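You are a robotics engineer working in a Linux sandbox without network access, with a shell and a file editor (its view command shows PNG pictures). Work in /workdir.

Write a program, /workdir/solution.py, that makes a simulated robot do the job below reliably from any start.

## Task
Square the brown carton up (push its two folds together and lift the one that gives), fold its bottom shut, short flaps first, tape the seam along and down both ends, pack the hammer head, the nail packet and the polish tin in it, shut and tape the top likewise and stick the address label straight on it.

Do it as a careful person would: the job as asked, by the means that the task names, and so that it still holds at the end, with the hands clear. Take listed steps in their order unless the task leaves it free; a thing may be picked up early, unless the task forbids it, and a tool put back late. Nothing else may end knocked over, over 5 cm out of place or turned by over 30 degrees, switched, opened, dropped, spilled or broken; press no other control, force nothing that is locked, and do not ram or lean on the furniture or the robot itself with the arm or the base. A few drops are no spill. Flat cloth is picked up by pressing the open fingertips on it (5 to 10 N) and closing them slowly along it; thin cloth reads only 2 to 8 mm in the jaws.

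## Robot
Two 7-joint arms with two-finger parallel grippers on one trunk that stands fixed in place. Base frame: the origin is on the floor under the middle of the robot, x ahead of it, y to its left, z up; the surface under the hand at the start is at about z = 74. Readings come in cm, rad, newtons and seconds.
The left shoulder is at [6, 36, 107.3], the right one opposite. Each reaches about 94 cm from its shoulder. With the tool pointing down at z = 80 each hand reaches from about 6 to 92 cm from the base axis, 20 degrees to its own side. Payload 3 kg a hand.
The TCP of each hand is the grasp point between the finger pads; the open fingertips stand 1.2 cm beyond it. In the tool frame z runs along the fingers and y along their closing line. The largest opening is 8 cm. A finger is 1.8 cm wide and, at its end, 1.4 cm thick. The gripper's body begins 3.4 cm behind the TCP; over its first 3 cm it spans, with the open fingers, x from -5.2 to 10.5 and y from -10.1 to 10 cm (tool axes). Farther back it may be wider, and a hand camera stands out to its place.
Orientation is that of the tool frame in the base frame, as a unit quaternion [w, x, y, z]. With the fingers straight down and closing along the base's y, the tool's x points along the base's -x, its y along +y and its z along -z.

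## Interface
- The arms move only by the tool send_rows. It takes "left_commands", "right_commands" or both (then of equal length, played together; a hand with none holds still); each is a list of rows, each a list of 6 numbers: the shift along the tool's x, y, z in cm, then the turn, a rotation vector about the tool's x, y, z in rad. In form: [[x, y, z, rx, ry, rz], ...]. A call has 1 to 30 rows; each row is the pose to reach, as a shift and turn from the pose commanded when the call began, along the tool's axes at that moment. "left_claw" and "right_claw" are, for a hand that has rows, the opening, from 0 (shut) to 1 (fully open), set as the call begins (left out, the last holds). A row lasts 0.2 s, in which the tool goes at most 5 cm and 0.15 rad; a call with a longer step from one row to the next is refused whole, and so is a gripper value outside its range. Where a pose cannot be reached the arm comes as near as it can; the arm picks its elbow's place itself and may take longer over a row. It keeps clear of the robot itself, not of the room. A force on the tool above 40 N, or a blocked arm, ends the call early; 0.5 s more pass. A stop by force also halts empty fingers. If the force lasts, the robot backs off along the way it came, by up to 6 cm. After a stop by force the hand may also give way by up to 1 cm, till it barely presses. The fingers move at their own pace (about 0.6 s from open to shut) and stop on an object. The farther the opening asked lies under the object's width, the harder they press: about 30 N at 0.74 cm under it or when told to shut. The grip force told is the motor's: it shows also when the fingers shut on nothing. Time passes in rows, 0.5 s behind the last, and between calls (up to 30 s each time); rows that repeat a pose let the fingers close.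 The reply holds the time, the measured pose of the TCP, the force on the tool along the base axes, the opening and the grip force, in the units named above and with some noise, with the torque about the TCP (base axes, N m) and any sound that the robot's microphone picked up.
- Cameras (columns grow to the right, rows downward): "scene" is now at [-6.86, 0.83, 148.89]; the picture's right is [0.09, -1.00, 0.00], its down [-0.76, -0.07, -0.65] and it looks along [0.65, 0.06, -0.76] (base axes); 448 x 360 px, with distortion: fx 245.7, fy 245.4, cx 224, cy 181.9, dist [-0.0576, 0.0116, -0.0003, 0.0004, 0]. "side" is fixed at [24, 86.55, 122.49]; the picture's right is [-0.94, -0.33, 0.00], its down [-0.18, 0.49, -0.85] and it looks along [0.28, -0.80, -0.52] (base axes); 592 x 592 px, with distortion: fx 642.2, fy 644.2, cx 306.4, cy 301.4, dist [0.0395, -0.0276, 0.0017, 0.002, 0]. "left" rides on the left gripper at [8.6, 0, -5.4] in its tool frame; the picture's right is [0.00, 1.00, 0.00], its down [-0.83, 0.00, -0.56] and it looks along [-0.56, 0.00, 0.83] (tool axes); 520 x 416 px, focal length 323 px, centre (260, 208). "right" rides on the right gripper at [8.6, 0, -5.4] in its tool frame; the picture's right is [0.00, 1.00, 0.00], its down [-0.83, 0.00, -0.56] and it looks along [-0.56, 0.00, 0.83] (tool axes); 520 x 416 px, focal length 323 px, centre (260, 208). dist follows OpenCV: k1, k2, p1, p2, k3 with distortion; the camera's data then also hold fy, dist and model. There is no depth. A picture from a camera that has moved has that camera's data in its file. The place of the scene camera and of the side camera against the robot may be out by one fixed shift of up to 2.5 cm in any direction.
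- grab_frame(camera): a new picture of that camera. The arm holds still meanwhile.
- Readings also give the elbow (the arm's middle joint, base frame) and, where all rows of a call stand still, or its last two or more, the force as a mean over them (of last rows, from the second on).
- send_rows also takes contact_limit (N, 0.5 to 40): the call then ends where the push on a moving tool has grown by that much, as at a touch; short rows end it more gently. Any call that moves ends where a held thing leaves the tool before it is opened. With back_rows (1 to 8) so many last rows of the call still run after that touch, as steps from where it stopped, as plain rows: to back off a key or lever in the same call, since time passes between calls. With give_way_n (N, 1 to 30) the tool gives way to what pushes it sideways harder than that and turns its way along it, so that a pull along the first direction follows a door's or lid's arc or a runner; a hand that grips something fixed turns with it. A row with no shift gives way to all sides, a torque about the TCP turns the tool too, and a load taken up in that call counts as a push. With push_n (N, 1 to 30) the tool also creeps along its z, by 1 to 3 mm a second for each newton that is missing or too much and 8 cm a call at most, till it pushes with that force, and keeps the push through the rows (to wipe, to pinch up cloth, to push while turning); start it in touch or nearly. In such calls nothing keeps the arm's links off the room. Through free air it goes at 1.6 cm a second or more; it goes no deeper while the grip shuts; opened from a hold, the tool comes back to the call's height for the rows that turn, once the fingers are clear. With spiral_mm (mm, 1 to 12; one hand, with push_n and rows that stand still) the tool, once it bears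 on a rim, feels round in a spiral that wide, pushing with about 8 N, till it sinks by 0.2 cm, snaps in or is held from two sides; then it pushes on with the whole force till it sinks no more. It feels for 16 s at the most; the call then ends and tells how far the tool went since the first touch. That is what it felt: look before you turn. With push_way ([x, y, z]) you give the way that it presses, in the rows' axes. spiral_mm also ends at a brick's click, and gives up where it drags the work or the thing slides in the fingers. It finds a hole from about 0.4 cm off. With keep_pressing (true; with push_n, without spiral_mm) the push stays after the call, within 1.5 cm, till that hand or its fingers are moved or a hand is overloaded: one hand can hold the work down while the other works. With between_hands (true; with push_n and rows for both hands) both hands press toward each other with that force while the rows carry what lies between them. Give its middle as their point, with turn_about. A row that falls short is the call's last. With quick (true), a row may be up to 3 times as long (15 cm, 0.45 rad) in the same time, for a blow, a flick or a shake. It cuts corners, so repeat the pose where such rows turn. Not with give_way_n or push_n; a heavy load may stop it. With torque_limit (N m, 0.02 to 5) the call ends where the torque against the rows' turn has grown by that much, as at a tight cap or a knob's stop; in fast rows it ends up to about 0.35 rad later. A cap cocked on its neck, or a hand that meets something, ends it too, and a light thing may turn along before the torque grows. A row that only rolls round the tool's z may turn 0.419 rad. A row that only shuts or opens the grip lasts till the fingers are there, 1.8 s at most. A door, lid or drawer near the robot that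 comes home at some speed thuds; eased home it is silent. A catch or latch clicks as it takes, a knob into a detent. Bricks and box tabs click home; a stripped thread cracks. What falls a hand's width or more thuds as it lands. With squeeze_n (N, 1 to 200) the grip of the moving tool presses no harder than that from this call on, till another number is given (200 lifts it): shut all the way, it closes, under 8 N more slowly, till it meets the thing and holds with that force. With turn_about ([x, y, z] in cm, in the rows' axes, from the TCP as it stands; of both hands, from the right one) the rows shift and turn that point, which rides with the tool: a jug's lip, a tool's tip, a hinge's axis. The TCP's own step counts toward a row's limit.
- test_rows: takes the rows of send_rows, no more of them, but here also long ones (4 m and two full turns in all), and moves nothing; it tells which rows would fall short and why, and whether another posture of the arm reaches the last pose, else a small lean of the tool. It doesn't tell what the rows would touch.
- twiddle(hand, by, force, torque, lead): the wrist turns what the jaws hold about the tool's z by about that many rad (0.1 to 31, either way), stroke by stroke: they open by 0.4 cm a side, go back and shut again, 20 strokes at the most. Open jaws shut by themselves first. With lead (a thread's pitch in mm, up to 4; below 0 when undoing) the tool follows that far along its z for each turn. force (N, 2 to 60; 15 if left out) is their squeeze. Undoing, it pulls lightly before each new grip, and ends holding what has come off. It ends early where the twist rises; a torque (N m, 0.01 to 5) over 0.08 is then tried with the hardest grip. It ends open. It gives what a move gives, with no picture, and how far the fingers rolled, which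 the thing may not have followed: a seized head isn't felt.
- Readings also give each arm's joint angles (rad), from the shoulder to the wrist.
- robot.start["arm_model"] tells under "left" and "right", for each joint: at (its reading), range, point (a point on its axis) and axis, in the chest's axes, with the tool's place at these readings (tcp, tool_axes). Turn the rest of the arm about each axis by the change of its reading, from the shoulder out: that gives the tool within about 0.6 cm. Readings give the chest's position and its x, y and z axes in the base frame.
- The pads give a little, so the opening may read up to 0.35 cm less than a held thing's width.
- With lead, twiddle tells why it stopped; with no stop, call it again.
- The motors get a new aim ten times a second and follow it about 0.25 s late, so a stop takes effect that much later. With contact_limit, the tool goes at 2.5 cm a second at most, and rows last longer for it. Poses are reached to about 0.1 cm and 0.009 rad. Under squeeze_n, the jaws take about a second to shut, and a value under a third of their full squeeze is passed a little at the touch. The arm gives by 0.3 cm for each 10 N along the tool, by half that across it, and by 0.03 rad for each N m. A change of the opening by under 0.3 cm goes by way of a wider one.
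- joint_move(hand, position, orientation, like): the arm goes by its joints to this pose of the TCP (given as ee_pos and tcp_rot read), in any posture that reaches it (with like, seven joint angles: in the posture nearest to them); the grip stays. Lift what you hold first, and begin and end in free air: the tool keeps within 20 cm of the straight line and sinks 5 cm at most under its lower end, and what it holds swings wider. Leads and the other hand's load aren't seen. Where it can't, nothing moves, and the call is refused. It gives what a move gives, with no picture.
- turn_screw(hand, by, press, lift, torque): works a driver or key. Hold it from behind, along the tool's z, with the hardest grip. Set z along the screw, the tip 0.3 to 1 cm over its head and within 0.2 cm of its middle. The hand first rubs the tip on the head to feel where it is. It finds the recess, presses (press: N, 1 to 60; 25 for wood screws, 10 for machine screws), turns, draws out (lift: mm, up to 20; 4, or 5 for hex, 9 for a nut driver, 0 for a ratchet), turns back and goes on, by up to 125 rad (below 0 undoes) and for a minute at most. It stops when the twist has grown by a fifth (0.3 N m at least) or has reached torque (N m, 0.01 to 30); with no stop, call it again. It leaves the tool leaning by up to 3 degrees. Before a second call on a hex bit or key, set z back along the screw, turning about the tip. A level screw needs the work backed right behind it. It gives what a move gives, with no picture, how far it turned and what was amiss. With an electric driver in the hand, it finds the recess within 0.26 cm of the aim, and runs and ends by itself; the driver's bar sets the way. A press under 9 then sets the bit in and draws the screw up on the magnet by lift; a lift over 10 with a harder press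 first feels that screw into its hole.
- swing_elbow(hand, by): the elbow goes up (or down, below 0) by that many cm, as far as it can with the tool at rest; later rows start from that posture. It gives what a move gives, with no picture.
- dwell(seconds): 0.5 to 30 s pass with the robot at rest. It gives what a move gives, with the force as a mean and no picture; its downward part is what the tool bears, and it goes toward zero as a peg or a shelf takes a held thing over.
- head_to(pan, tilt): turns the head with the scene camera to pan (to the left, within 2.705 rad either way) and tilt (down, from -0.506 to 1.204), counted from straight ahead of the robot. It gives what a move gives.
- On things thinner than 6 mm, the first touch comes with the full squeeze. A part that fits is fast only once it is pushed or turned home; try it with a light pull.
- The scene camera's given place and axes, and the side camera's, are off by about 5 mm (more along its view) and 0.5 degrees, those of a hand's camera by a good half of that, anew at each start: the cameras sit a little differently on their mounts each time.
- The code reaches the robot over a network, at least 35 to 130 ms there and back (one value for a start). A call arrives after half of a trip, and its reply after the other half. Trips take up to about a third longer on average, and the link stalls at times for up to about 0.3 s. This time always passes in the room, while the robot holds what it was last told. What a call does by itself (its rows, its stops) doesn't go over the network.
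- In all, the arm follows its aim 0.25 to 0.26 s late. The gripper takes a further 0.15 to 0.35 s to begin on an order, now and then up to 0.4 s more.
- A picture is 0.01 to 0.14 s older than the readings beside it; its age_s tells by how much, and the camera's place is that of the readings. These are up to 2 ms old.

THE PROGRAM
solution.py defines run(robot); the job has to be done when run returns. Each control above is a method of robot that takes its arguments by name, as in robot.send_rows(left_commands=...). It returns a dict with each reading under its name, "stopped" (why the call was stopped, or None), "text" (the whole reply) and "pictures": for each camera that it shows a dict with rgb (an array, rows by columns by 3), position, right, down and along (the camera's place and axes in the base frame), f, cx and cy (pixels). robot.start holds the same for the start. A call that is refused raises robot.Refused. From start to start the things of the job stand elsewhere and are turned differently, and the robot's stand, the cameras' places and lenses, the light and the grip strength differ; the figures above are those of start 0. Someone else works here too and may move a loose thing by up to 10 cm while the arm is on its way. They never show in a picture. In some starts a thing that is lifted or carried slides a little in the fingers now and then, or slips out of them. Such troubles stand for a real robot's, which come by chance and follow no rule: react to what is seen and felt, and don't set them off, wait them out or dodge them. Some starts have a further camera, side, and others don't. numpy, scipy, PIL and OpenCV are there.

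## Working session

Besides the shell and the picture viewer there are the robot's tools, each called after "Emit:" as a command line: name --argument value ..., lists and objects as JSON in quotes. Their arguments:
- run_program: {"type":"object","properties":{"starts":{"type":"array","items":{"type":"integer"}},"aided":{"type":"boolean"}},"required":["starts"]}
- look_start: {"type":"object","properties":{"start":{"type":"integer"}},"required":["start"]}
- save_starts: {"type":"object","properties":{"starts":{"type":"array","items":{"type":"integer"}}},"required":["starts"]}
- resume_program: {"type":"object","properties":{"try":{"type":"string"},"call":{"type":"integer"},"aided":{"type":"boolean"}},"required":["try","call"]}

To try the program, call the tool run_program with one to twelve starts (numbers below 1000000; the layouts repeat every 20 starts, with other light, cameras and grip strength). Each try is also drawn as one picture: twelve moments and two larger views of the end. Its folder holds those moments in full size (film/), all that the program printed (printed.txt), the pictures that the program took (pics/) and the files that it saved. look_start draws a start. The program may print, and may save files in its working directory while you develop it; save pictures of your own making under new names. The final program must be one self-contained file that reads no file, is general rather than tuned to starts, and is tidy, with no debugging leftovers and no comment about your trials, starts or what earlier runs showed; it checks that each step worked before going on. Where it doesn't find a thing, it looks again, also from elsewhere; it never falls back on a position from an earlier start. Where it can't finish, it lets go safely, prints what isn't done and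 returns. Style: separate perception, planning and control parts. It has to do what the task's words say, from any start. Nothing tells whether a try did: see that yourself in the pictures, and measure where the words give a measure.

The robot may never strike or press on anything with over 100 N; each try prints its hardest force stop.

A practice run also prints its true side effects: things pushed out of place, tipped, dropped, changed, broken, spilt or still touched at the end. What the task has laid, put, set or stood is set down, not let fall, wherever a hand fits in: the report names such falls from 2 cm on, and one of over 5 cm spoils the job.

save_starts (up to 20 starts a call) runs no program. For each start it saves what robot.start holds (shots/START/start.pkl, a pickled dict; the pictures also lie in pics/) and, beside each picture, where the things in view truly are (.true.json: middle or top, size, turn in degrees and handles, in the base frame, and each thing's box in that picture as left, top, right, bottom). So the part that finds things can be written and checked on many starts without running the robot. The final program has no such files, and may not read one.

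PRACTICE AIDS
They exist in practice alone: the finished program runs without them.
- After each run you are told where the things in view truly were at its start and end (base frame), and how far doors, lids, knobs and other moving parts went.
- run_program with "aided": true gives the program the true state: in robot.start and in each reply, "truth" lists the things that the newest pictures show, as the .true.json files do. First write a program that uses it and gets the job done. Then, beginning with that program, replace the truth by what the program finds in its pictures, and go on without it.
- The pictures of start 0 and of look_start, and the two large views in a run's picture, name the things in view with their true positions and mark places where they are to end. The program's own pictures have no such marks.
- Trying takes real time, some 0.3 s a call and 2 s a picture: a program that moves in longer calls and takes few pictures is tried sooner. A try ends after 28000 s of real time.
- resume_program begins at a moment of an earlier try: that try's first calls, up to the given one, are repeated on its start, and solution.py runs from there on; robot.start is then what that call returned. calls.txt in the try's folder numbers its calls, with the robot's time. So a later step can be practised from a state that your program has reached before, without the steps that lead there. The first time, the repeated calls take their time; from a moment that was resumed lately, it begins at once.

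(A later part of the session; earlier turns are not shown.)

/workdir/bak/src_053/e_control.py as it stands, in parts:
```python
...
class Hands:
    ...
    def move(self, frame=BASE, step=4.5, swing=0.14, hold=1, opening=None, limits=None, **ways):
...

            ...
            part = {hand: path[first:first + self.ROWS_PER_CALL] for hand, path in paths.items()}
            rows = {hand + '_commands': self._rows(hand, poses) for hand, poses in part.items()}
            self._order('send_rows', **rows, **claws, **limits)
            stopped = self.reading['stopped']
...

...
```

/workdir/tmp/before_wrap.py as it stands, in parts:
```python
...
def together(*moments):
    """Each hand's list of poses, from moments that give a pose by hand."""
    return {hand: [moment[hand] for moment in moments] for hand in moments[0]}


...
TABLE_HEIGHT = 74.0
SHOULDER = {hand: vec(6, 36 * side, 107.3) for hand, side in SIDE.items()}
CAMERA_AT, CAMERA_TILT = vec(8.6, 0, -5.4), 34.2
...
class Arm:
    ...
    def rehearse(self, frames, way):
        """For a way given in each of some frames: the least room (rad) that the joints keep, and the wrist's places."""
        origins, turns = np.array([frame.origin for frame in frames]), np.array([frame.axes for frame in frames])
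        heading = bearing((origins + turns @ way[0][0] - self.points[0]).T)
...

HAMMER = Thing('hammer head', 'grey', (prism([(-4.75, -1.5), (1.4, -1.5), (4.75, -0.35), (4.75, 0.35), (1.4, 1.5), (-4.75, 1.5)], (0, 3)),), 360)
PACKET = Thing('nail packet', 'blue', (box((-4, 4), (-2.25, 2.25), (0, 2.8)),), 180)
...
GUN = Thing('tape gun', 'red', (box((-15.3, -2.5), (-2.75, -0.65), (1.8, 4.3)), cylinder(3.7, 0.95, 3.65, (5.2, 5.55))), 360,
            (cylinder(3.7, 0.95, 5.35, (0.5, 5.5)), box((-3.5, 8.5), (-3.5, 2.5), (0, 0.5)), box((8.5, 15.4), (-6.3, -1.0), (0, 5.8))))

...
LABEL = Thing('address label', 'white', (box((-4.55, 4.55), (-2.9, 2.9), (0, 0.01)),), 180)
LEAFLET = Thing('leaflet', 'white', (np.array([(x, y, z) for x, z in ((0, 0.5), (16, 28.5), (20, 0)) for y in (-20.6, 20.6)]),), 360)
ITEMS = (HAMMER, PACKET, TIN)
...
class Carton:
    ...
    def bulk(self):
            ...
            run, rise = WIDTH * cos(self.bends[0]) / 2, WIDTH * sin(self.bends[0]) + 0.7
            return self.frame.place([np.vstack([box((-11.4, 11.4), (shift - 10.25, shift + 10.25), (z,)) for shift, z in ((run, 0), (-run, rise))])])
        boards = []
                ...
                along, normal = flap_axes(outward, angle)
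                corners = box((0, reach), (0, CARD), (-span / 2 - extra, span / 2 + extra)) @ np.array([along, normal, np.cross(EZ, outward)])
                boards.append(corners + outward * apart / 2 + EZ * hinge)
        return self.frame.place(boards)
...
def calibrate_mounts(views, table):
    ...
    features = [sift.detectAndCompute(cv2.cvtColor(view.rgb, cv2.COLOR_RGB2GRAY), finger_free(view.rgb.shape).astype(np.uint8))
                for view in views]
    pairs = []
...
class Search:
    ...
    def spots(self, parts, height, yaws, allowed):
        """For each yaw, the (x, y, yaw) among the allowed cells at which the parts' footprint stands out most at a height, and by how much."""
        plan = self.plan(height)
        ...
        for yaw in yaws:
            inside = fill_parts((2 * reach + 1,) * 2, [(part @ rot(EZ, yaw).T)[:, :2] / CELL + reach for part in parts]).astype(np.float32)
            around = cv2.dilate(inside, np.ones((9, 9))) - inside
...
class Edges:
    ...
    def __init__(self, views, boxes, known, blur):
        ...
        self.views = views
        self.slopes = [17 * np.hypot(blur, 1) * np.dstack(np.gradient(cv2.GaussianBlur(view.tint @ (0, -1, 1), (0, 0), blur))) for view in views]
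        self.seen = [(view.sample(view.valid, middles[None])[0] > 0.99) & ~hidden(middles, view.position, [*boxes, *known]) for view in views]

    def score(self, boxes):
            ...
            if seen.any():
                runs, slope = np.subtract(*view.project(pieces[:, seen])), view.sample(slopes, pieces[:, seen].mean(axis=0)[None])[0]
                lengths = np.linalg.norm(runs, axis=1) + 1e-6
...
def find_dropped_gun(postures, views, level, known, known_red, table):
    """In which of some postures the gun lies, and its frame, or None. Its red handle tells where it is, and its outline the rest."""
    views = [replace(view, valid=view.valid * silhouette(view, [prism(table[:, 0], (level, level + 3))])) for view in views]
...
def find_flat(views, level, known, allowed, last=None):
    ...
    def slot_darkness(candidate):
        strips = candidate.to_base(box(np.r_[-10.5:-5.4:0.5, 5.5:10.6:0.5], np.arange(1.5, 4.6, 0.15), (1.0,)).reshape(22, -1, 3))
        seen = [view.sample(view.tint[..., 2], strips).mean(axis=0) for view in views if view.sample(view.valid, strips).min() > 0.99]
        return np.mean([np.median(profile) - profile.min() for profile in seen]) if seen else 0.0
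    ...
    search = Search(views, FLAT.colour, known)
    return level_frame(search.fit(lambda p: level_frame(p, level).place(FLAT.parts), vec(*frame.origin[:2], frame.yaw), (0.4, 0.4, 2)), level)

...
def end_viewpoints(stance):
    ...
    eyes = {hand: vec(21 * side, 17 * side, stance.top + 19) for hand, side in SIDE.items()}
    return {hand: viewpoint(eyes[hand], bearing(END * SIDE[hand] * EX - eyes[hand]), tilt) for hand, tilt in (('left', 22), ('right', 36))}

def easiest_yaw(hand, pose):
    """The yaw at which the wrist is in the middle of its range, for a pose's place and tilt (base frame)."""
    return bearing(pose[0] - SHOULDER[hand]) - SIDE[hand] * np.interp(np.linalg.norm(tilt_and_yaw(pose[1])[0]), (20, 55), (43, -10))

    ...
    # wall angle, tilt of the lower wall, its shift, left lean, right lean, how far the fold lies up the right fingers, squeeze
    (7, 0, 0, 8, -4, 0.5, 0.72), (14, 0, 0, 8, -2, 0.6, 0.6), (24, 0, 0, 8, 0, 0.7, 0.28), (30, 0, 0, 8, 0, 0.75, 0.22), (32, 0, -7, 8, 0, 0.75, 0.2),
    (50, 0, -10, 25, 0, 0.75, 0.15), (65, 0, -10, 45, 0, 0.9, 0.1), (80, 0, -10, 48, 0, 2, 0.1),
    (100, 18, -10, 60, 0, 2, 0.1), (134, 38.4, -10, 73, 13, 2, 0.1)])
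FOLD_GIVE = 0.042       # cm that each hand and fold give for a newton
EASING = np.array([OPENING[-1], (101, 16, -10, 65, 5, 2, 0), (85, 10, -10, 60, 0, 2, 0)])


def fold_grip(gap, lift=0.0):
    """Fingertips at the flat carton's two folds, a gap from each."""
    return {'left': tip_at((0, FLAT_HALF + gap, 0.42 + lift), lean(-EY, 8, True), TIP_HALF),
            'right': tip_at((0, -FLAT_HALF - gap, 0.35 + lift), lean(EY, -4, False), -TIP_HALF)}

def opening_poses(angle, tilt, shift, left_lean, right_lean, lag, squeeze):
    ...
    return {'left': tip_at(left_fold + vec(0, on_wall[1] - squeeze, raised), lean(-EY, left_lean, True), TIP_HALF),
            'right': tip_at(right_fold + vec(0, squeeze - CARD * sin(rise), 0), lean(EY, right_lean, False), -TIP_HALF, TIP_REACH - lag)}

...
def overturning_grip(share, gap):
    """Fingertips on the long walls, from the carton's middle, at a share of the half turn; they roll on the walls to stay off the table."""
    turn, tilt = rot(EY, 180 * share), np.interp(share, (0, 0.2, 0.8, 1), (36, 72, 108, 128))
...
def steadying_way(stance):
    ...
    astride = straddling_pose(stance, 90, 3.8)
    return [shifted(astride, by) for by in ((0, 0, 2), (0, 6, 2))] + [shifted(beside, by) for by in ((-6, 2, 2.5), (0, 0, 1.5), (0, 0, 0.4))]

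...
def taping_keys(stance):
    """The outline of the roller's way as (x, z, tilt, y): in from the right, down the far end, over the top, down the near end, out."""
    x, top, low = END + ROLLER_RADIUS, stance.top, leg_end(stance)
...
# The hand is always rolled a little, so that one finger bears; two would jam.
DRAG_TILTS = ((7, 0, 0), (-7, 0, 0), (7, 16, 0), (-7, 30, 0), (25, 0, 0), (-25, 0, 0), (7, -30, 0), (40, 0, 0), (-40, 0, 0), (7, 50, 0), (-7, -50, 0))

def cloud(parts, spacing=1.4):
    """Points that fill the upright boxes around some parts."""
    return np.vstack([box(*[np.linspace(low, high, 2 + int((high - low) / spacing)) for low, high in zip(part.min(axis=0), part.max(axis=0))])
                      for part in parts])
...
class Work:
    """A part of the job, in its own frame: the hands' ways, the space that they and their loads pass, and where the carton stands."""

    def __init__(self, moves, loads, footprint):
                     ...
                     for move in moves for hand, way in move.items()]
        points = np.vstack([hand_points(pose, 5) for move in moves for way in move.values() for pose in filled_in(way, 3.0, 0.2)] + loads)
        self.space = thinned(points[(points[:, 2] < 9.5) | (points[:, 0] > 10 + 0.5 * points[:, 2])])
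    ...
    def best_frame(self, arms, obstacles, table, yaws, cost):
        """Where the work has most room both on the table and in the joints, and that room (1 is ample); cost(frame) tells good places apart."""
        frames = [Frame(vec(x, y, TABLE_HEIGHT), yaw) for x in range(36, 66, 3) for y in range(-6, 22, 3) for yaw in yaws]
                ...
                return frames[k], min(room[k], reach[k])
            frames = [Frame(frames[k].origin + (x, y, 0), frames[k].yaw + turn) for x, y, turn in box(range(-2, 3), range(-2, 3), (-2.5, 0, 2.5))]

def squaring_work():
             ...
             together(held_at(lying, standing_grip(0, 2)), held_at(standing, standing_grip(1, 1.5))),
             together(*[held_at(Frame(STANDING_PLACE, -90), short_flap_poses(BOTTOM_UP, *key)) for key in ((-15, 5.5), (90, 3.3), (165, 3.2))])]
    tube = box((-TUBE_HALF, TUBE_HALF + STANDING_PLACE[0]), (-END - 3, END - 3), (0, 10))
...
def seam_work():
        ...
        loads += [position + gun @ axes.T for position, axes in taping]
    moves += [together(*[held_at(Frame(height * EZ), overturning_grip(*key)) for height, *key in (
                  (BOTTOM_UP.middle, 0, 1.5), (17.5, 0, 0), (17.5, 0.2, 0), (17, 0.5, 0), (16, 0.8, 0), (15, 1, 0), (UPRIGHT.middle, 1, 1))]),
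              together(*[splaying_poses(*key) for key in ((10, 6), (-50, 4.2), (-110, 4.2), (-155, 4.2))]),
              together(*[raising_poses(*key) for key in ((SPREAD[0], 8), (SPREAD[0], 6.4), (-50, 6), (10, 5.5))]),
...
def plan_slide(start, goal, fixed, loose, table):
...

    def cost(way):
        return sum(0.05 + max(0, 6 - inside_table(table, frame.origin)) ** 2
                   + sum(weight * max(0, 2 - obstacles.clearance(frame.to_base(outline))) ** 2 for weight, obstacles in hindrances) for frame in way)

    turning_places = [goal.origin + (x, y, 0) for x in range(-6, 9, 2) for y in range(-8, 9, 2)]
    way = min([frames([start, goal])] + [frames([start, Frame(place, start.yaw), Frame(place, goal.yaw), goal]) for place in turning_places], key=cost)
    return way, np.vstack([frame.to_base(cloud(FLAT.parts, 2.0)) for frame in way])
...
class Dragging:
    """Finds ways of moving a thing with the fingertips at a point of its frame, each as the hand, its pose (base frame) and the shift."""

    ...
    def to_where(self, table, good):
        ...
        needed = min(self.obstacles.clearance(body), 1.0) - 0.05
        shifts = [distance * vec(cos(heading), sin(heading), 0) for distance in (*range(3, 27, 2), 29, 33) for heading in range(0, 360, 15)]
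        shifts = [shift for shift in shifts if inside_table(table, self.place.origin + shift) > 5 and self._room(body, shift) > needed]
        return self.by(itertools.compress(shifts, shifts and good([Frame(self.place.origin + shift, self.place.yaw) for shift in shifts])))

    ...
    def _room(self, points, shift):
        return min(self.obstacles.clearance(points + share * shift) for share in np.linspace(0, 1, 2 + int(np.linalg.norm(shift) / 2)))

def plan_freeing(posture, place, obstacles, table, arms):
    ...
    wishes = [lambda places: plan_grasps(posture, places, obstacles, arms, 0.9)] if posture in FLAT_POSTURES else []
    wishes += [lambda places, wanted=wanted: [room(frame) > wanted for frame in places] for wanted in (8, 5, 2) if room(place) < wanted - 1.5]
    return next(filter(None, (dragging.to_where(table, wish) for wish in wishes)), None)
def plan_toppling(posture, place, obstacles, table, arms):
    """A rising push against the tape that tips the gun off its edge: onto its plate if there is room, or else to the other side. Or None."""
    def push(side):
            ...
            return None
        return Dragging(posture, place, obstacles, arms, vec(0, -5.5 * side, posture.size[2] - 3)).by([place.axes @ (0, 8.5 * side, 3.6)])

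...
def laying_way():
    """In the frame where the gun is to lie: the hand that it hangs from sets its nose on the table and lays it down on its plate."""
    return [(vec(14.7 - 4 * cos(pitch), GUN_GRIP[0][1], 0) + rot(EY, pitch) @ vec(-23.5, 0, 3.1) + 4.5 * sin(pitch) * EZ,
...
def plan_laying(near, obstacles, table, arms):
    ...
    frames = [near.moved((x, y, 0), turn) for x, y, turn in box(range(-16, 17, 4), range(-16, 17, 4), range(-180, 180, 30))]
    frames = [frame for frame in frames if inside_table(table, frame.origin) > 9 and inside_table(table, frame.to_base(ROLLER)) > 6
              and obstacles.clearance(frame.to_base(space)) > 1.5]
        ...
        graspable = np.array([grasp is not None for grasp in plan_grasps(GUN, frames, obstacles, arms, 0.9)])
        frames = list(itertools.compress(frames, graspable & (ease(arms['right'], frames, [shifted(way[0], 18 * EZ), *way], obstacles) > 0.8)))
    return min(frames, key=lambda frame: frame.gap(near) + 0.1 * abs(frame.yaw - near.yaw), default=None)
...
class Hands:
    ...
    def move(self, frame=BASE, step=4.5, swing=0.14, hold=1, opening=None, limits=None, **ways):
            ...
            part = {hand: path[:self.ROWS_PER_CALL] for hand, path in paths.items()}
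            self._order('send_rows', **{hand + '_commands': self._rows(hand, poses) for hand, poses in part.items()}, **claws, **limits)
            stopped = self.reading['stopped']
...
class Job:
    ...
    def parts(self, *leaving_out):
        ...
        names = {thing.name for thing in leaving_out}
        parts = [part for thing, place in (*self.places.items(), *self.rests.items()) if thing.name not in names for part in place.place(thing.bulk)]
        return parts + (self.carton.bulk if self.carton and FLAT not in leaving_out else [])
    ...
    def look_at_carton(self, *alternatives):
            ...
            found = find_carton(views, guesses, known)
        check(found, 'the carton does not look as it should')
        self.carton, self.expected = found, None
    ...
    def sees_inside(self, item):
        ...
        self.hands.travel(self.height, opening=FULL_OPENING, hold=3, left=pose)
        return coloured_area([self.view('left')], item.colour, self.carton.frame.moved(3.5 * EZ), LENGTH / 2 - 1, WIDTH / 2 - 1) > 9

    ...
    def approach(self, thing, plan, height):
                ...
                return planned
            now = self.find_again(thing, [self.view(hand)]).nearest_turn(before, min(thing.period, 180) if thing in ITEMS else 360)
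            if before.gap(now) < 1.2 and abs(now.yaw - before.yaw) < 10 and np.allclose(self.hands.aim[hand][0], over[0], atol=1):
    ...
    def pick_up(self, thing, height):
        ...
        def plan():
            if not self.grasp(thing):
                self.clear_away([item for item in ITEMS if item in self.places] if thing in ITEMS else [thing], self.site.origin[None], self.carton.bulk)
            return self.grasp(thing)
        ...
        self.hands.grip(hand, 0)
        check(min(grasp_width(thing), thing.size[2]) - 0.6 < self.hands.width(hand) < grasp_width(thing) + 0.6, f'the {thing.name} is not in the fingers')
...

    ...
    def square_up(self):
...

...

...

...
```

```bash
cd /workdir && cat > tmp/wrap2.py <<'EOF'
exec(open('/workdir/tmp/ed.py').read())
import tokenize, io
N = {'a':'a_geometry','b':'b_models','c':'c_perception','d':'d_planning','e':'e_control','f':'f_job'}
def brk(f, left, right):
    """break between left and right, aligned with the enclosing bracket"""
    p = '/workdir/src/%s.py' % N[f]; s = open(p).read(); key = left + ' ' + right; assert s.count(key) == 1, (key, s.count(key))
    i = s.index(key) + len(left); row = s.count('\n', 0, i) + 1; col = i - s.rfind('\n', 0, i) - 1; stack = []
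    for t in tokenize.generate_tokens(io.StringIO(s).readline):
        if t.start >= (row, col): break
        if t.type == tokenize.OP and t.string in '([{': stack.append(t.end[1])
        if t.type == tokenize.OP and t.string in ')]}': stack.pop()
    assert stack, key
    open(p, 'w').write(s[:i] + '\n' + ' ' * stack[-1] + s[i + 1:])
sub('b', "HAMMER = Thing('hammer head', 'grey', (prism([(-4.75, -1.5), (1.4, -1.5), (4.75, -0.35), (4.75, 0.35), (1.4, 1.5), (-4.75, 1.5)], (0, 3)),), 360)",
    "HAMMER_OUTLINE = (-4.75, -1.5), (1.4, -1.5), (4.75, -0.35), (4.75, 0.35), (1.4, 1.5), (-4.75, 1.5)\nHAMMER = Thing('hammer head', 'grey', (prism(HAMMER_OUTLINE, (0, 3)),), 360)")
brk('b', "(0, 0.5)),", "box((8.5, 15.4)")
brk('b', "LEAFLET = Thing('leaflet', 'white',", "(np.array")
brk('b', "shift + 10.25), (z,))", "for shift")
sub('b', "corners = box((0, reach), (0, CARD), (-span / 2 - extra, span / 2 + extra)) @ np.array([along, normal, np.cross(EZ, outward)])\n                boards.append(corners + outward",
    "corners = box((0, reach), (0, CARD), (-span / 2 - extra, span / 2 + extra))\n                boards.append(corners @ np.array([along, normal, np.cross(EZ, outward)]) + outward")
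sub('c', "For each yaw, the (x, y, yaw) among the allowed cells at which the parts' footprint stands out most at a height, and by how much.", "For each yaw, the allowed (x, y, yaw) at which the parts' footprint stands out most at a height, and by how much.")
sub('c', "            inside = fill_parts((2 * reach + 1,) * 2, [(part @ rot(EZ, yaw).T)[:, :2] / CELL + reach for part in parts]).astype(np.float32)",
    "            outlines = [(part @ rot(EZ, yaw).T)[:, :2] / CELL + reach for part in parts]\n            inside = fill_parts((2 * reach + 1,) * 2, outlines).astype(np.float32)")
brk('c', "(0, 0), blur)))", "for view")
brk('c', "[*boxes, *known])", "for view")
sub('c', "runs, slope = np.subtract(*view.project(pieces[:, seen])), view.sample(slopes,", "runs = np.subtract(*view.project(pieces[:, seen]))\n                slope = view.sample(slopes,")
sub('c', "In which of some postures the gun lies, and its frame, or None. Its red handle tells where it is, and its outline the rest.", "In which of some postures the gun lies, and its frame, or None. Its red handle tells where, and its outline how.")
brk('c', ".mean(axis=0) for view in views", "if view.sample(view.valid, strips)")
sub('c', "    return level_frame(search.fit(lambda p: level_frame(p, level).place(FLAT.parts), vec(*frame.origin[:2], frame.yaw), (0.4, 0.4, 2)), level)",
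    "    found = search.fit(lambda p: level_frame(p, level).place(FLAT.parts), vec(*frame.origin[:2], frame.yaw), (0.4, 0.4, 2))\n    return level_frame(found, level)")
brk('d', "eyes[hand]), tilt)", "for hand")
sub('d', "    return bearing(pose[0] - SHOULDER[hand]) - SIDE[hand] * np.interp(np.linalg.norm(tilt_and_yaw(pose[1])[0]), (20, 55), (43, -10))",
    "    tilt = np.linalg.norm(tilt_and_yaw(pose[1])[0])\n    return bearing(pose[0] - SHOULDER[hand]) - SIDE[hand] * np.interp(tilt, (20, 55), (43, -10))")
between('d', "    (7, 0, 0, 8, -4, 0.5, 0.72),", "FOLD_GIVE", """    (7, 0, 0, 8, -4, 0.5, 0.72),
    (14, 0, 0, 8, -2, 0.6, 0.6),
    (24, 0, 0, 8, 0, 0.7, 0.28),
    (30, 0, 0, 8, 0, 0.75, 0.22),
    (32, 0, -7, 8, 0, 0.75, 0.2),
    (50, 0, -10, 25, 0, 0.75, 0.15),
    (65, 0, -10, 45, 0, 0.9, 0.1),
    (80, 0, -10, 48, 0, 2, 0.1),
    (100, 18, -10, 60, 0, 2, 0.1),
    (134, 38.4, -10, 73, 13, 2, 0.1)])
""")
brk('d', "lean(EY, right_lean, False),", "-TIP_HALF, TIP_REACH - lag")
sub('d', "Fingertips on the long walls, from the carton's middle, at a share of the half turn; they roll on the walls to stay off the table.", "Fingertips on the long walls, from the carton's middle, at a share of the half turn; they roll to stay off the table.")
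sub('d', "    return [shifted(astride, by) for by in ((0, 0, 2), (0, 6, 2))] + [shifted(beside, by) for by in ((-6, 2, 2.5), (0, 0, 1.5), (0, 0, 0.4))]",
    "    return ([shifted(astride, by) for by in ((0, 0, 2), (0, 6, 2))]\n            + [shifted(beside, by) for by in ((-6, 2, 2.5), (0, 0, 1.5), (0, 0, 0.4))])")
sub('d', "The outline of the roller's way as (x, z, tilt, y): in from the right, down the far end, over the top, down the near end, out.", "The roller's way in outline, as (x, z, tilt, y): in from the right, to the far end, over the top, to the near end, out.")
brk('d', "(-25, 0, 0),", "(7, -30, 0)")
brk('d', "/ spacing))", "for low, high")
sub('d', "A part of the job, in its own frame: the hands' ways, the space that they and their loads pass, and where the carton stands.", "A part of the job in its own frame: the hands' ways, the space that they and their loads pass, the carton's footprint.")
brk('d', "for way in move.values()", "for pose in filled_in(way, 3.0")
sub('d', "Where the work has most room both on the table and in the joints, and that room (1 is ample); cost(frame) tells good places apart.", "Where the work has most room on the table and in the joints, less cost(frame), and that room (1 is ample).")
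brk('d', "frames[k].yaw + turn)", "for x, y, turn")
brk('d', "short_flap_poses(BOTTOM_UP, *key))", "for key")
brk('d', "(17, 0.5, 0),", "(16, 0.8, 0)")
brk('d', "** 2 for weight, obstacles in hindrances)", "for frame")
sub('d', "    way = min([frames([start, goal])] + [frames([start, Frame(place, start.yaw), Frame(place, goal.yaw), goal]) for place in turning_places], key=cost)",
    "    detours = [frames([start, Frame(place, start.yaw), Frame(place, goal.yaw), goal]) for place in turning_places]\n    way = min([frames([start, goal])] + detours, key=cost)")
sub('d', "Finds ways of moving a thing with the fingertips at a point of its frame, each as the hand, its pose (base frame) and the shift.", "Finds ways of moving a thing with the fingertips at a point of its frame: the hand, its pose (base frame), the shift.")
brk('d', "sin(heading), 0)", "for distance")
brk('d', "[shift for shift in shifts", "if inside_table")
sub('d', "        return self.by(itertools.compress(shifts, shifts and good([Frame(self.place.origin + shift, self.place.yaw) for shift in shifts])))",
    "        places = [Frame(self.place.origin + shift, self.place.yaw) for shift in shifts]\n        return self.by(itertools.compress(shifts, good(places))) if places else None")
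sub('d', "        return min(self.obstacles.clearance(points + share * shift) for share in np.linspace(0, 1, 2 + int(np.linalg.norm(shift) / 2)))",
    "        shares = np.linspace(0, 1, 2 + int(np.linalg.norm(shift) / 2))\n        return min(self.obstacles.clearance(points + share * shift) for share in shares)")
brk('d', "for frame in places]", "for wanted")
sub('d', "A rising push against the tape that tips the gun off its edge: onto its plate if there is room, or else to the other side. Or None.", "A rising push against the tape that tips the gun off its edge, onto its plate if there is room on that side. Or None.")
sub('d', "        return Dragging(posture, place, obstacles, arms, vec(0, -5.5 * side, posture.size[2] - 3)).by([place.axes @ (0, 8.5 * side, 3.6)])",
    "        beside = vec(0, -5.5 * side, posture.size[2] - 3)\n        return Dragging(posture, place, obstacles, arms, beside).by([place.axes @ (0, 8.5 * side, 3.6)])")
sub('d', "In the frame where the gun is to lie: the hand that it hangs from sets its nose on the table and lays it down on its plate.", "In the frame where the gun is to lie: the hand that it hangs from sets its nose on the table and lays it on its plate.")
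brk('d', "[frame for frame in frames", "if inside_table(table, frame.origin) > 9")
sub('d', "        frames = list(itertools.compress(frames, graspable & (ease(arms['right'], frames, [shifted(way[0], 18 * EZ), *way], obstacles) > 0.8)))",
    "        reachable = ease(arms['right'], frames, [shifted(way[0], 18 * EZ), *way], obstacles) > 0.8\n        frames = list(itertools.compress(frames, graspable & reachable))")
sub('e', "            self._order('send_rows', **{hand + '_commands': self._rows(hand, poses) for hand, poses in part.items()}, **claws, **limits)",
    "            rows = {hand + '_commands': self._rows(hand, poses) for hand, poses in part.items()}\n            self._order('send_rows', **rows, **claws, **limits)")
brk('f', "*self.rests.items())", "if thing.name not in names")
sub('f', "        return coloured_area([self.view('left')], item.colour, self.carton.frame.moved(3.5 * EZ), LENGTH / 2 - 1, WIDTH / 2 - 1) > 9",
    "        inside = self.carton.frame.moved(3.5 * EZ)\n        return coloured_area([self.view('left')], item.colour, inside, LENGTH / 2 - 1, WIDTH / 2 - 1) > 9")
sub('f', "            now = self.find_again(thing, [self.view(hand)]).nearest_turn(before, min(thing.period, 180) if thing in ITEMS else 360)",
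    "            period = min(thing.period, 180) if thing in ITEMS else 360\n            now = self.find_again(thing, [self.view(hand)]).nearest_turn(before, period)")
sub('f', "                self.clear_away([item for item in ITEMS if item in self.places] if thing in ITEMS else [thing], self.site.origin[None], self.carton.bulk)",
    "                things = [item for item in ITEMS if item in self.places] if thing in ITEMS else [thing]\n                self.clear_away(things, self.site.origin[None], self.carton.bulk)")
brk('f', "grasp_width(thing) + 0.6,", "f'the")
sub('f', "Drag a thing under the fingertips; plan() gives the hand, its pose and the shift. Returns a view from above after it.", "Drag a thing under the fingertips; plan() gives the hand, its pose and the shift. Returns a view after it.")
brk('f', "> 1 + 1.5 * spare", "for place")
sub('f', "                self.clear_away(others, np.vstack([space, *[body + share * past_others[2] for share in np.linspace(0, 1, 9)]]), bulk)",
    "                swept = [body + share * past_others[2] for share in np.linspace(0, 1, 9)]\n                self.clear_away(others, np.vstack([space, *swept]), bulk)")
brk('f', "flat.axes @ by)]", "for hand, by")
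sub('f', "Squeeze the carton at the height of its middle, turn it as grip says at some heights, and set it down in an end frame.", "Squeeze the carton at the height of its middle, turn it as grip says at some heights, and set it down at an end.")
brk('f', "(0, 10 * side, 8))]", "for hand, side")
sub('f', "        swept = [start.toward(end, share).to_base(cloud([box((-END, END), (-FLANK, FLANK), (1,))])) for share in np.linspace(0, 1, 9)]",
    "        footprint = cloud([box((-END, END), (-FLANK, FLANK), (1,))])\n        swept = [start.toward(end, share).to_base(footprint) for share in np.linspace(0, 1, 9)]")
brk('f', "self.carton.frame.gap(end) < 3,", "'the carton")
brk('f', "(0, 6), (-10, 8))],", "frame=frame, step=1.0")
brk('f', "['left'][0][2]) < 0.7,", "'the long")
sub('f', "Take the roller to a key, with the hand turned on past the gun. A gun that hangs slides out a little as it is twisted.", "Take the roller to a key, with the hand turned on past the gun. A hanging gun slides a little as it is twisted.")
sub('f', "        met = self.hands.touch('right', self.seat.pose(self.roller()[0] - 3.2 * end, heights[0], tilt), 2.5, self.carton.frame, 0.25)\n        check(met, ",
    "        beyond = self.seat.pose(self.roller()[0] - 3.2 * end, heights[0], tilt)\n        check(self.hands.touch('right', beyond, 2.5, self.carton.frame, 0.25), ")
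sub('f', "                pressure = end * np.average([self.drag_on_roller(), (moment() - unloaded) / self.seat.lever(tilt)[2]], weights=(1, 2))",
    "                by_moment = (moment() - unloaded) / self.seat.lever(tilt)[2]\n                pressure = end * np.average([self.drag_on_roller(), by_moment], weights=(1, 2))")
between('f', "        for inward in (0.5, 1.0, 1.6):", "            if self.drag_on_roller() < 1.8", """        for x in (edge - 0.5, edge - 1.0, edge - 1.6):
            self.roll((self.roller()[0], top + 2, TOP_TILT), (x, top + 2, TOP_TILT), (x, top + 1.5, TOP_TILT), hold=1)
            self.roll((x, top + 1.5, TOP_TILT), force=7, hold=6)
""")
sub('f', "        shares = [taped_share([view], self.carton, end) for end, view in ends.items()] + [taped_share([*views, *ends.values()], self.carton, 0)]\n        check(min(shares) > 0.8,",
    "        legs = [taped_share([view], self.carton, end) for end, view in ends.items()]\n        seam = taped_share([*views, *ends.values()], self.carton, 0)\n        check(min(seam, *legs) > 0.8,")
brk('f', "(7.2, 4.5), (7.8, 3.5))],", "frame=frame, step=0.4, hold=2")
brk('f', "2, 3) > 5,", "'the label is not in")
EOF
python tmp/wrap2.py && python build.py final && python tmp/lint.py && awk 'length>130 {print FILENAME":"FNR":"$0}' src/[a-f]_*.py; python - <<'EOF'
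import ast,difflib
def d(p): return ast.unparse(ast.parse(open(p).read())).splitlines()
for l in difflib.unified_diff(d('/workdir/tmp/before_wrap.py'), d('/workdir/solution.py'), lineterm='', n=0):
    if '"""' not in l and not l.startswith('@@'): print(l[:190])
EOF
```

```text
2255 lines; over 120/130/140/150: [98, 2, 1, 0]
src/d_planning.py:392:                                                                                                  (16, 0.8, 0), (15, 1, 0), (UPRIGHT.middle, 1, 1))]),
src/d_planning.py:413:                   + sum(weight * max(0, 2 - obstacles.clearance(frame.to_base(outline))) ** 2 for weight, obstacles in hindrances)
--- 
+++ 
-HAMMER = Thing('hammer head', 'grey', (prism([(-4.75, -1.5), (1.4, -1.5), (4.75, -0.35), (4.75, 0.35), (1.4, 1.5), (-4.75, 1.5)], (0, 3)),), 360)
+HAMMER_OUTLINE = ((-4.75, -1.5), (1.4, -1.5), (4.75, -0.35), (4.75, 0.35), (1.4, 1.5), (-4.75, 1.5))
+HAMMER = Thing('hammer head', 'grey', (prism(HAMMER_OUTLINE, (0, 3)),), 360)
-                corners = box((0, reach), (0, CARD), (-span / 2 - extra, span / 2 + extra)) @ np.array([along, normal, np.cross(EZ, outward)])
-                boards.append(corners + outward * apart / 2 + EZ * hinge)
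+                corners = box((0, reach), (0, CARD), (-span / 2 - extra, span / 2 + extra))
+                boards.append(corners @ np.array([along, normal, np.cross(EZ, outward)]) + outward * apart / 2 + EZ * hinge)
-            inside = fill_parts((2 * reach + 1,) * 2, [(part @ rot(EZ, yaw).T)[:, :2] / CELL + reach for part in parts]).astype(np.float32)
+            outlines = [(part @ rot(EZ, yaw).T)[:, :2] / CELL + reach for part in parts]
+            inside = fill_parts((2 * reach + 1,) * 2, outlines).astype(np.float32)
-                runs, slope = (np.subtract(*view.project(pieces[:, seen])), view.sample(slopes, pieces[:, seen].mean(axis=0)[None])[0])
+                runs = np.subtract(*view.project(pieces[:, seen]))
+                slope = view.sample(slopes, pieces[:, seen].mean(axis=0)[None])[0]
-    return level_frame(search.fit(lambda p: level_frame(p, level).place(FLAT.parts), vec(*frame.origin[:2], frame.yaw), (0.4, 0.4, 2)), level)
+    found = search.fit(lambda p: level_frame(p, level).place(FLAT.parts), vec(*frame.origin[:2], frame.yaw), (0.4, 0.4, 2))
+    return level_frame(found, level)
-    return bearing(pose[0] - SHOULDER[hand]) - SIDE[hand] * np.interp(np.linalg.norm(tilt_and_yaw(pose[1])[0]), (20, 55), (43, -10))
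+    tilt = np.linalg.norm(tilt_and_yaw(pose[1])[0])
+    return bearing(pose[0] - SHOULDER[hand]) - SIDE[hand] * np.interp(tilt, (20, 55), (43, -10))
-    way = min([frames([start, goal])] + [frames([start, Frame(place, start.yaw), Frame(place, goal.yaw), goal]) for place in turning_places], key=cost)
+    detours = [frames([start, Frame(place, start.yaw), Frame(place, goal.yaw), goal]) for place in turning_places]
+    way = min([frames([start, goal])] + detours, key=cost)
-        return self.by(itertools.compress(shifts, shifts and good([Frame(self.place.origin + shift, self.place.yaw) for shift in shifts])))
+        places = [Frame(self.place.origin + shift, self.place.yaw) for shift in shifts]
+        return self.by(itertools.compress(shifts, good(places))) if places else None
-        return min((self.obstacles.clearance(points + share * shift) for share in np.linspace(0, 1, 2 + int(np.linalg.norm(shift) / 2))))
+        shares = np.linspace(0, 1, 2 + int(np.linalg.norm(shift) / 2))
+        return min((self.obstacles.clearance(points + share * shift) for share in shares))
-        return Dragging(posture, place, obstacles, arms, vec(0, -5.5 * side, posture.size[2] - 3)).by([place.axes @ (0, 8.5 * side, 3.6)])
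+        beside = vec(0, -5.5 * side, posture.size[2] - 3)
+        return Dragging(posture, place, obstacles, arms, beside).by([place.axes @ (0, 8.5 * side, 3.6)])
-        frames = list(itertools.compress(frames, graspable & (ease(arms['right'], frames, [shifted(way[0], 18 * EZ), *way], obstacles) > 0.8)))
+        reachable = ease(arms['right'], frames, [shifted(way[0], 18 * EZ), *way], obstacles) > 0.8
+        frames = list(itertools.compress(frames, graspable & reachable))
-            self._order('send_rows', **{hand + '_commands': self._rows(hand, poses) for hand, poses in part.items()}, **claws, **limits)
+            rows = {hand + '_commands': self._rows(hand, poses) for hand, poses in part.items()}
+            self._order('send_rows', **rows, **claws, **limits)
-        return coloured_area([self.view('left')], item.colour, self.carton.frame.moved(3.5 * EZ), LENGTH / 2 - 1, WIDTH / 2 - 1) > 9
+        inside = self.carton.frame.moved(3.5 * EZ)
+        return coloured_area([self.view('left')], item.colour, inside, LENGTH / 2 - 1, WIDTH / 2 - 1) > 9
-            now = self.find_again(thing, [self.view(hand)]).nearest_turn(before, min(thing.period, 180) if thing in ITEMS else 360)
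+            period = min(thing.period, 180) if thing in ITEMS else 360
+            now = self.find_again(thing, [self.view(hand)]).nearest_turn(before, period)
-                self.clear_away([item for item in ITEMS if item in self.places] if thing in ITEMS else [thing], self.site.origin[None], self.carton.bulk)
+                things = [item for item in ITEMS if item in self.places] if thing in ITEMS else [thing]
+                self.clear_away(things, self.site.origin[None], self.carton.bulk)
-                self.clear_away(others, np.vstack([space, *[body + share * past_others[2] for share in np.linspace(0, 1, 9)]]), bulk)
+                swept = [body + share * past_others[2] for share in np.linspace(0, 1, 9)]
+                self.clear_away(others, np.vstack([space, *swept]), bulk)
-        swept = [start.toward(end, share).to_base(cloud([box((-END, END), (-FLANK, FLANK), (1,))])) for share in np.linspace(0, 1, 9)]
+        footprint = cloud([box((-END, END), (-FLANK, FLANK), (1,))])
+        swept = [start.toward(end, share).to_base(footprint) for share in np.linspace(0, 1, 9)]
-        met = self.hands.touch('right', self.seat.pose(self.roller()[0] - 3.2 * end, heights[0], tilt), 2.5, self.carton.frame, 0.25)
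-        check(met, 'the roller does not meet the wall')
+        beyond = self.seat.pose(self.roller()[0] - 3.2 * end, heights[0], tilt)
+        check(self.hands.touch('right', beyond, 2.5, self.carton.frame, 0.25), 'the roller does not meet the wall')
-                pressure = end * np.average([self.drag_on_roller(), (moment() - unloaded) / self.seat.lever(tilt)[2]], weights=(1, 2))
+                by_moment = (moment() - unloaded) / self.seat.lever(tilt)[2]
+                pressure = end * np.average([self.drag_on_roller(), by_moment], weights=(1, 2))
-        for inward in (0.5, 1.0, 1.6):
-            self.roll((self.roller()[0], top + 2, TOP_TILT), (edge - inward, top + 2, TOP_TILT), (edge - inward, top + 1.5, TOP_TILT), hold=1)
-            self.roll((edge - inward, top + 1.5, TOP_TILT), force=7, hold=6)
+        for x in (edge - 0.5, edge - 1.0, edge - 1.6):
+            self.roll((self.roller()[0], top + 2, TOP_TILT), (x, top + 2, TOP_TILT), (x, top + 1.5, TOP_TILT), hold=1)
+            self.roll((x, top + 1.5, TOP_TILT), force=7, hold=6)
-        shares = [taped_share([view], self.carton, end) for end, view in ends.items()] + [taped_share([*views, *ends.values()], self.carton, 0)]
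-        check(min(shares) > 0.8, 'the tape does not run along the seam and down both ends')
+        legs = [taped_share([view], self.carton, end) for end, view in ends.items()]
+        seam = taped_share([*views, *ends.values()], self.carton, 0)
+        check(min(seam, *legs) > 0.8, 'the tape does not run along the seam and down both ends')
```

```bash
cd /workdir && cat > tmp/wrap3.py <<'EOF'
exec(open('/workdir/tmp/ed.py').read())
between('d', "    moves += [together(*[held_at(Frame(height * EZ), overturning_grip(*key))", "              together(*[splaying_poses", """    overturning = ((BOTTOM_UP.middle, 0, 1.5), (17.5, 0, 0), (17.5, 0.2, 0), (17, 0.5, 0), (16, 0.8, 0), (15, 1, 0),
                   (UPRIGHT.middle, 1, 1))
    moves += [together(*[held_at(Frame(height * EZ), overturning_grip(*key)) for height, *key in overturning]),
""")
between('d', "    def cost(way):\n        return sum(0.05", "    turning_places =", """    def hardship(frame):
        cramped = sum(weight * max(0, 2 - obstacles.clearance(frame.to_base(outline))) ** 2 for weight, obstacles in hindrances)
        return 0.05 + max(0, 6 - inside_table(table, frame.origin)) ** 2 + cramped

""")
sub('d', "way = min([frames([start, goal])] + detours, key=cost)", "way = min([frames([start, goal])] + detours, key=lambda way: sum(map(hardship, way)))")
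EOF
python tmp/wrap3.py && python build.py final && python tmp/lint.py; diff tmp/before_wrap.py solution.py | grep '^>' | awk '{print}' | grep -E '^> {12,}' | cut -c1-135 | head -70; mkdir -p bak/src_077 && cp src/*.py bak/src_077/
```

```text
2254 lines; over 120/130/140/150: [97, 0, 0, 0]
>             (cylinder(3.7, 0.95, 5.35, (0.5, 5.5)), box((-3.5, 8.5), (-3.5, 2.5), (0, 0.5)),
>              box((8.5, 15.4), (-6.3, -1.0), (0, 5.8))))
>                 (np.array([(x, y, z) for x, z in ((0, 0.5), (16, 28.5), (20, 0)) for y in (-20.6, 20.6)]),), 360)
>             return self.frame.place([np.vstack([box((-11.4, 11.4), (shift - 10.25, shift + 10.25), (z,))
>                                                 for shift, z in ((run, 0), (-run, rise))])])
>                 corners = box((0, reach), (0, CARD), (-span / 2 - extra, span / 2 + extra))
>                 boards.append(corners @ np.array([along, normal, np.cross(EZ, outward)]) + outward * apart / 2 + EZ * hinge)
>             outlines = [(part @ rot(EZ, yaw).T)[:, :2] / CELL + reach for part in parts]
>             inside = fill_parts((2 * reach + 1,) * 2, outlines).astype(np.float32)
>                        for view in views]
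>                      for view in views]
>                 runs = np.subtract(*view.project(pieces[:, seen]))
>                 slope = view.sample(slopes, pieces[:, seen].mean(axis=0)[None])[0]
>                 if view.sample(view.valid, strips).min() > 0.99]
>             for hand, tilt in (('left', 22), ('right', 36))}
>             'right': tip_at(right_fold + vec(0, squeeze - CARD * sin(rise), 0), lean(EY, right_lean, False),
>                             -TIP_HALF, TIP_REACH - lag)}
>             + [shifted(beside, by) for by in ((-6, 2, 2.5), (0, 0, 1.5), (0, 0, 0.4))])
>               (7, -30, 0), (40, 0, 0), (-40, 0, 0), (7, 50, 0), (-7, -50, 0))
>                             for low, high in zip(part.min(axis=0), part.max(axis=0))])
>                             for pose in filled_in(way, 3.0, 0.2)] + loads)
>             frames = [Frame(frames[k].origin + (x, y, 0), frames[k].yaw + turn)
>                       for x, y, turn in box(range(-2, 3), range(-2, 3), (-2.5, 0, 2.5))]
>              together(*[held_at(Frame(STANDING_PLACE, -90), short_flap_poses(BOTTOM_UP, *key))
>                         for key in ((-15, 5.5), (90, 3.3), (165, 3.2))])]
>                    (UPRIGHT.middle, 1, 1))
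>                   for distance in (*range(3, 27, 2), 29, 33) for heading in range(0, 360, 15)]
>                   if inside_table(table, self.place.origin + shift) > 5 and self._room(body, shift) > needed]
>                for wanted in (8, 5, 2) if room(place) < wanted - 1.5]
>               if inside_table(table, frame.origin) > 9 and inside_table(table, frame.to_base(ROLLER)) > 6
>             rows = {hand + '_commands': self._rows(hand, poses) for hand, poses in part.items()}
>             self._order('send_rows', **rows, **claws, **limits)
>                  if thing.name not in names for part in place.place(thing.bulk)]
>             period = min(thing.period, 180) if thing in ITEMS else 360
>             now = self.find_again(thing, [self.view(hand)]).nearest_turn(before, period)
>                 things = [item for item in ITEMS if item in self.places] if thing in ITEMS else [thing]
>                 self.clear_away(things, self.site.origin[None], self.carton.bulk)
>               f'the {thing.name} is not in the fingers')
>             return [grasp and Obstacles(place.place(thing.bulk)).clearance(space) > 1 + 1.5 * spare
>                     for place, grasp in zip(places, grasps)]
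>                 swept = [body + share * past_others[2] for share in np.linspace(0, 1, 9)]
>                 self.clear_away(others, np.vstack([space, *swept]), bulk)
>                                 for hand, by in (('left', (0, 5, 3)), ('right', (0, -6, 0)))})
>                            for hand, side in SIDE.items()})
>               'the carton did not turn with its flap')
>                  frame=frame, step=1.0)
>               'the long flaps do not lie flat')
>                 by_moment = (moment() - unloaded) / self.seat.lever(tilt)[2]
>                 pressure = end * np.average([self.drag_on_roller(), by_moment], weights=(1, 2))
>             self.roll((self.roller()[0], top + 2, TOP_TILT), (x, top + 2, TOP_TILT), (x, top + 1.5, TOP_TILT), hold=1)
>             self.roll((x, top + 1.5, TOP_TILT), force=7, hold=6)
>                  frame=frame, step=0.4, hold=2)
>               'the label is not in the fingers')
```

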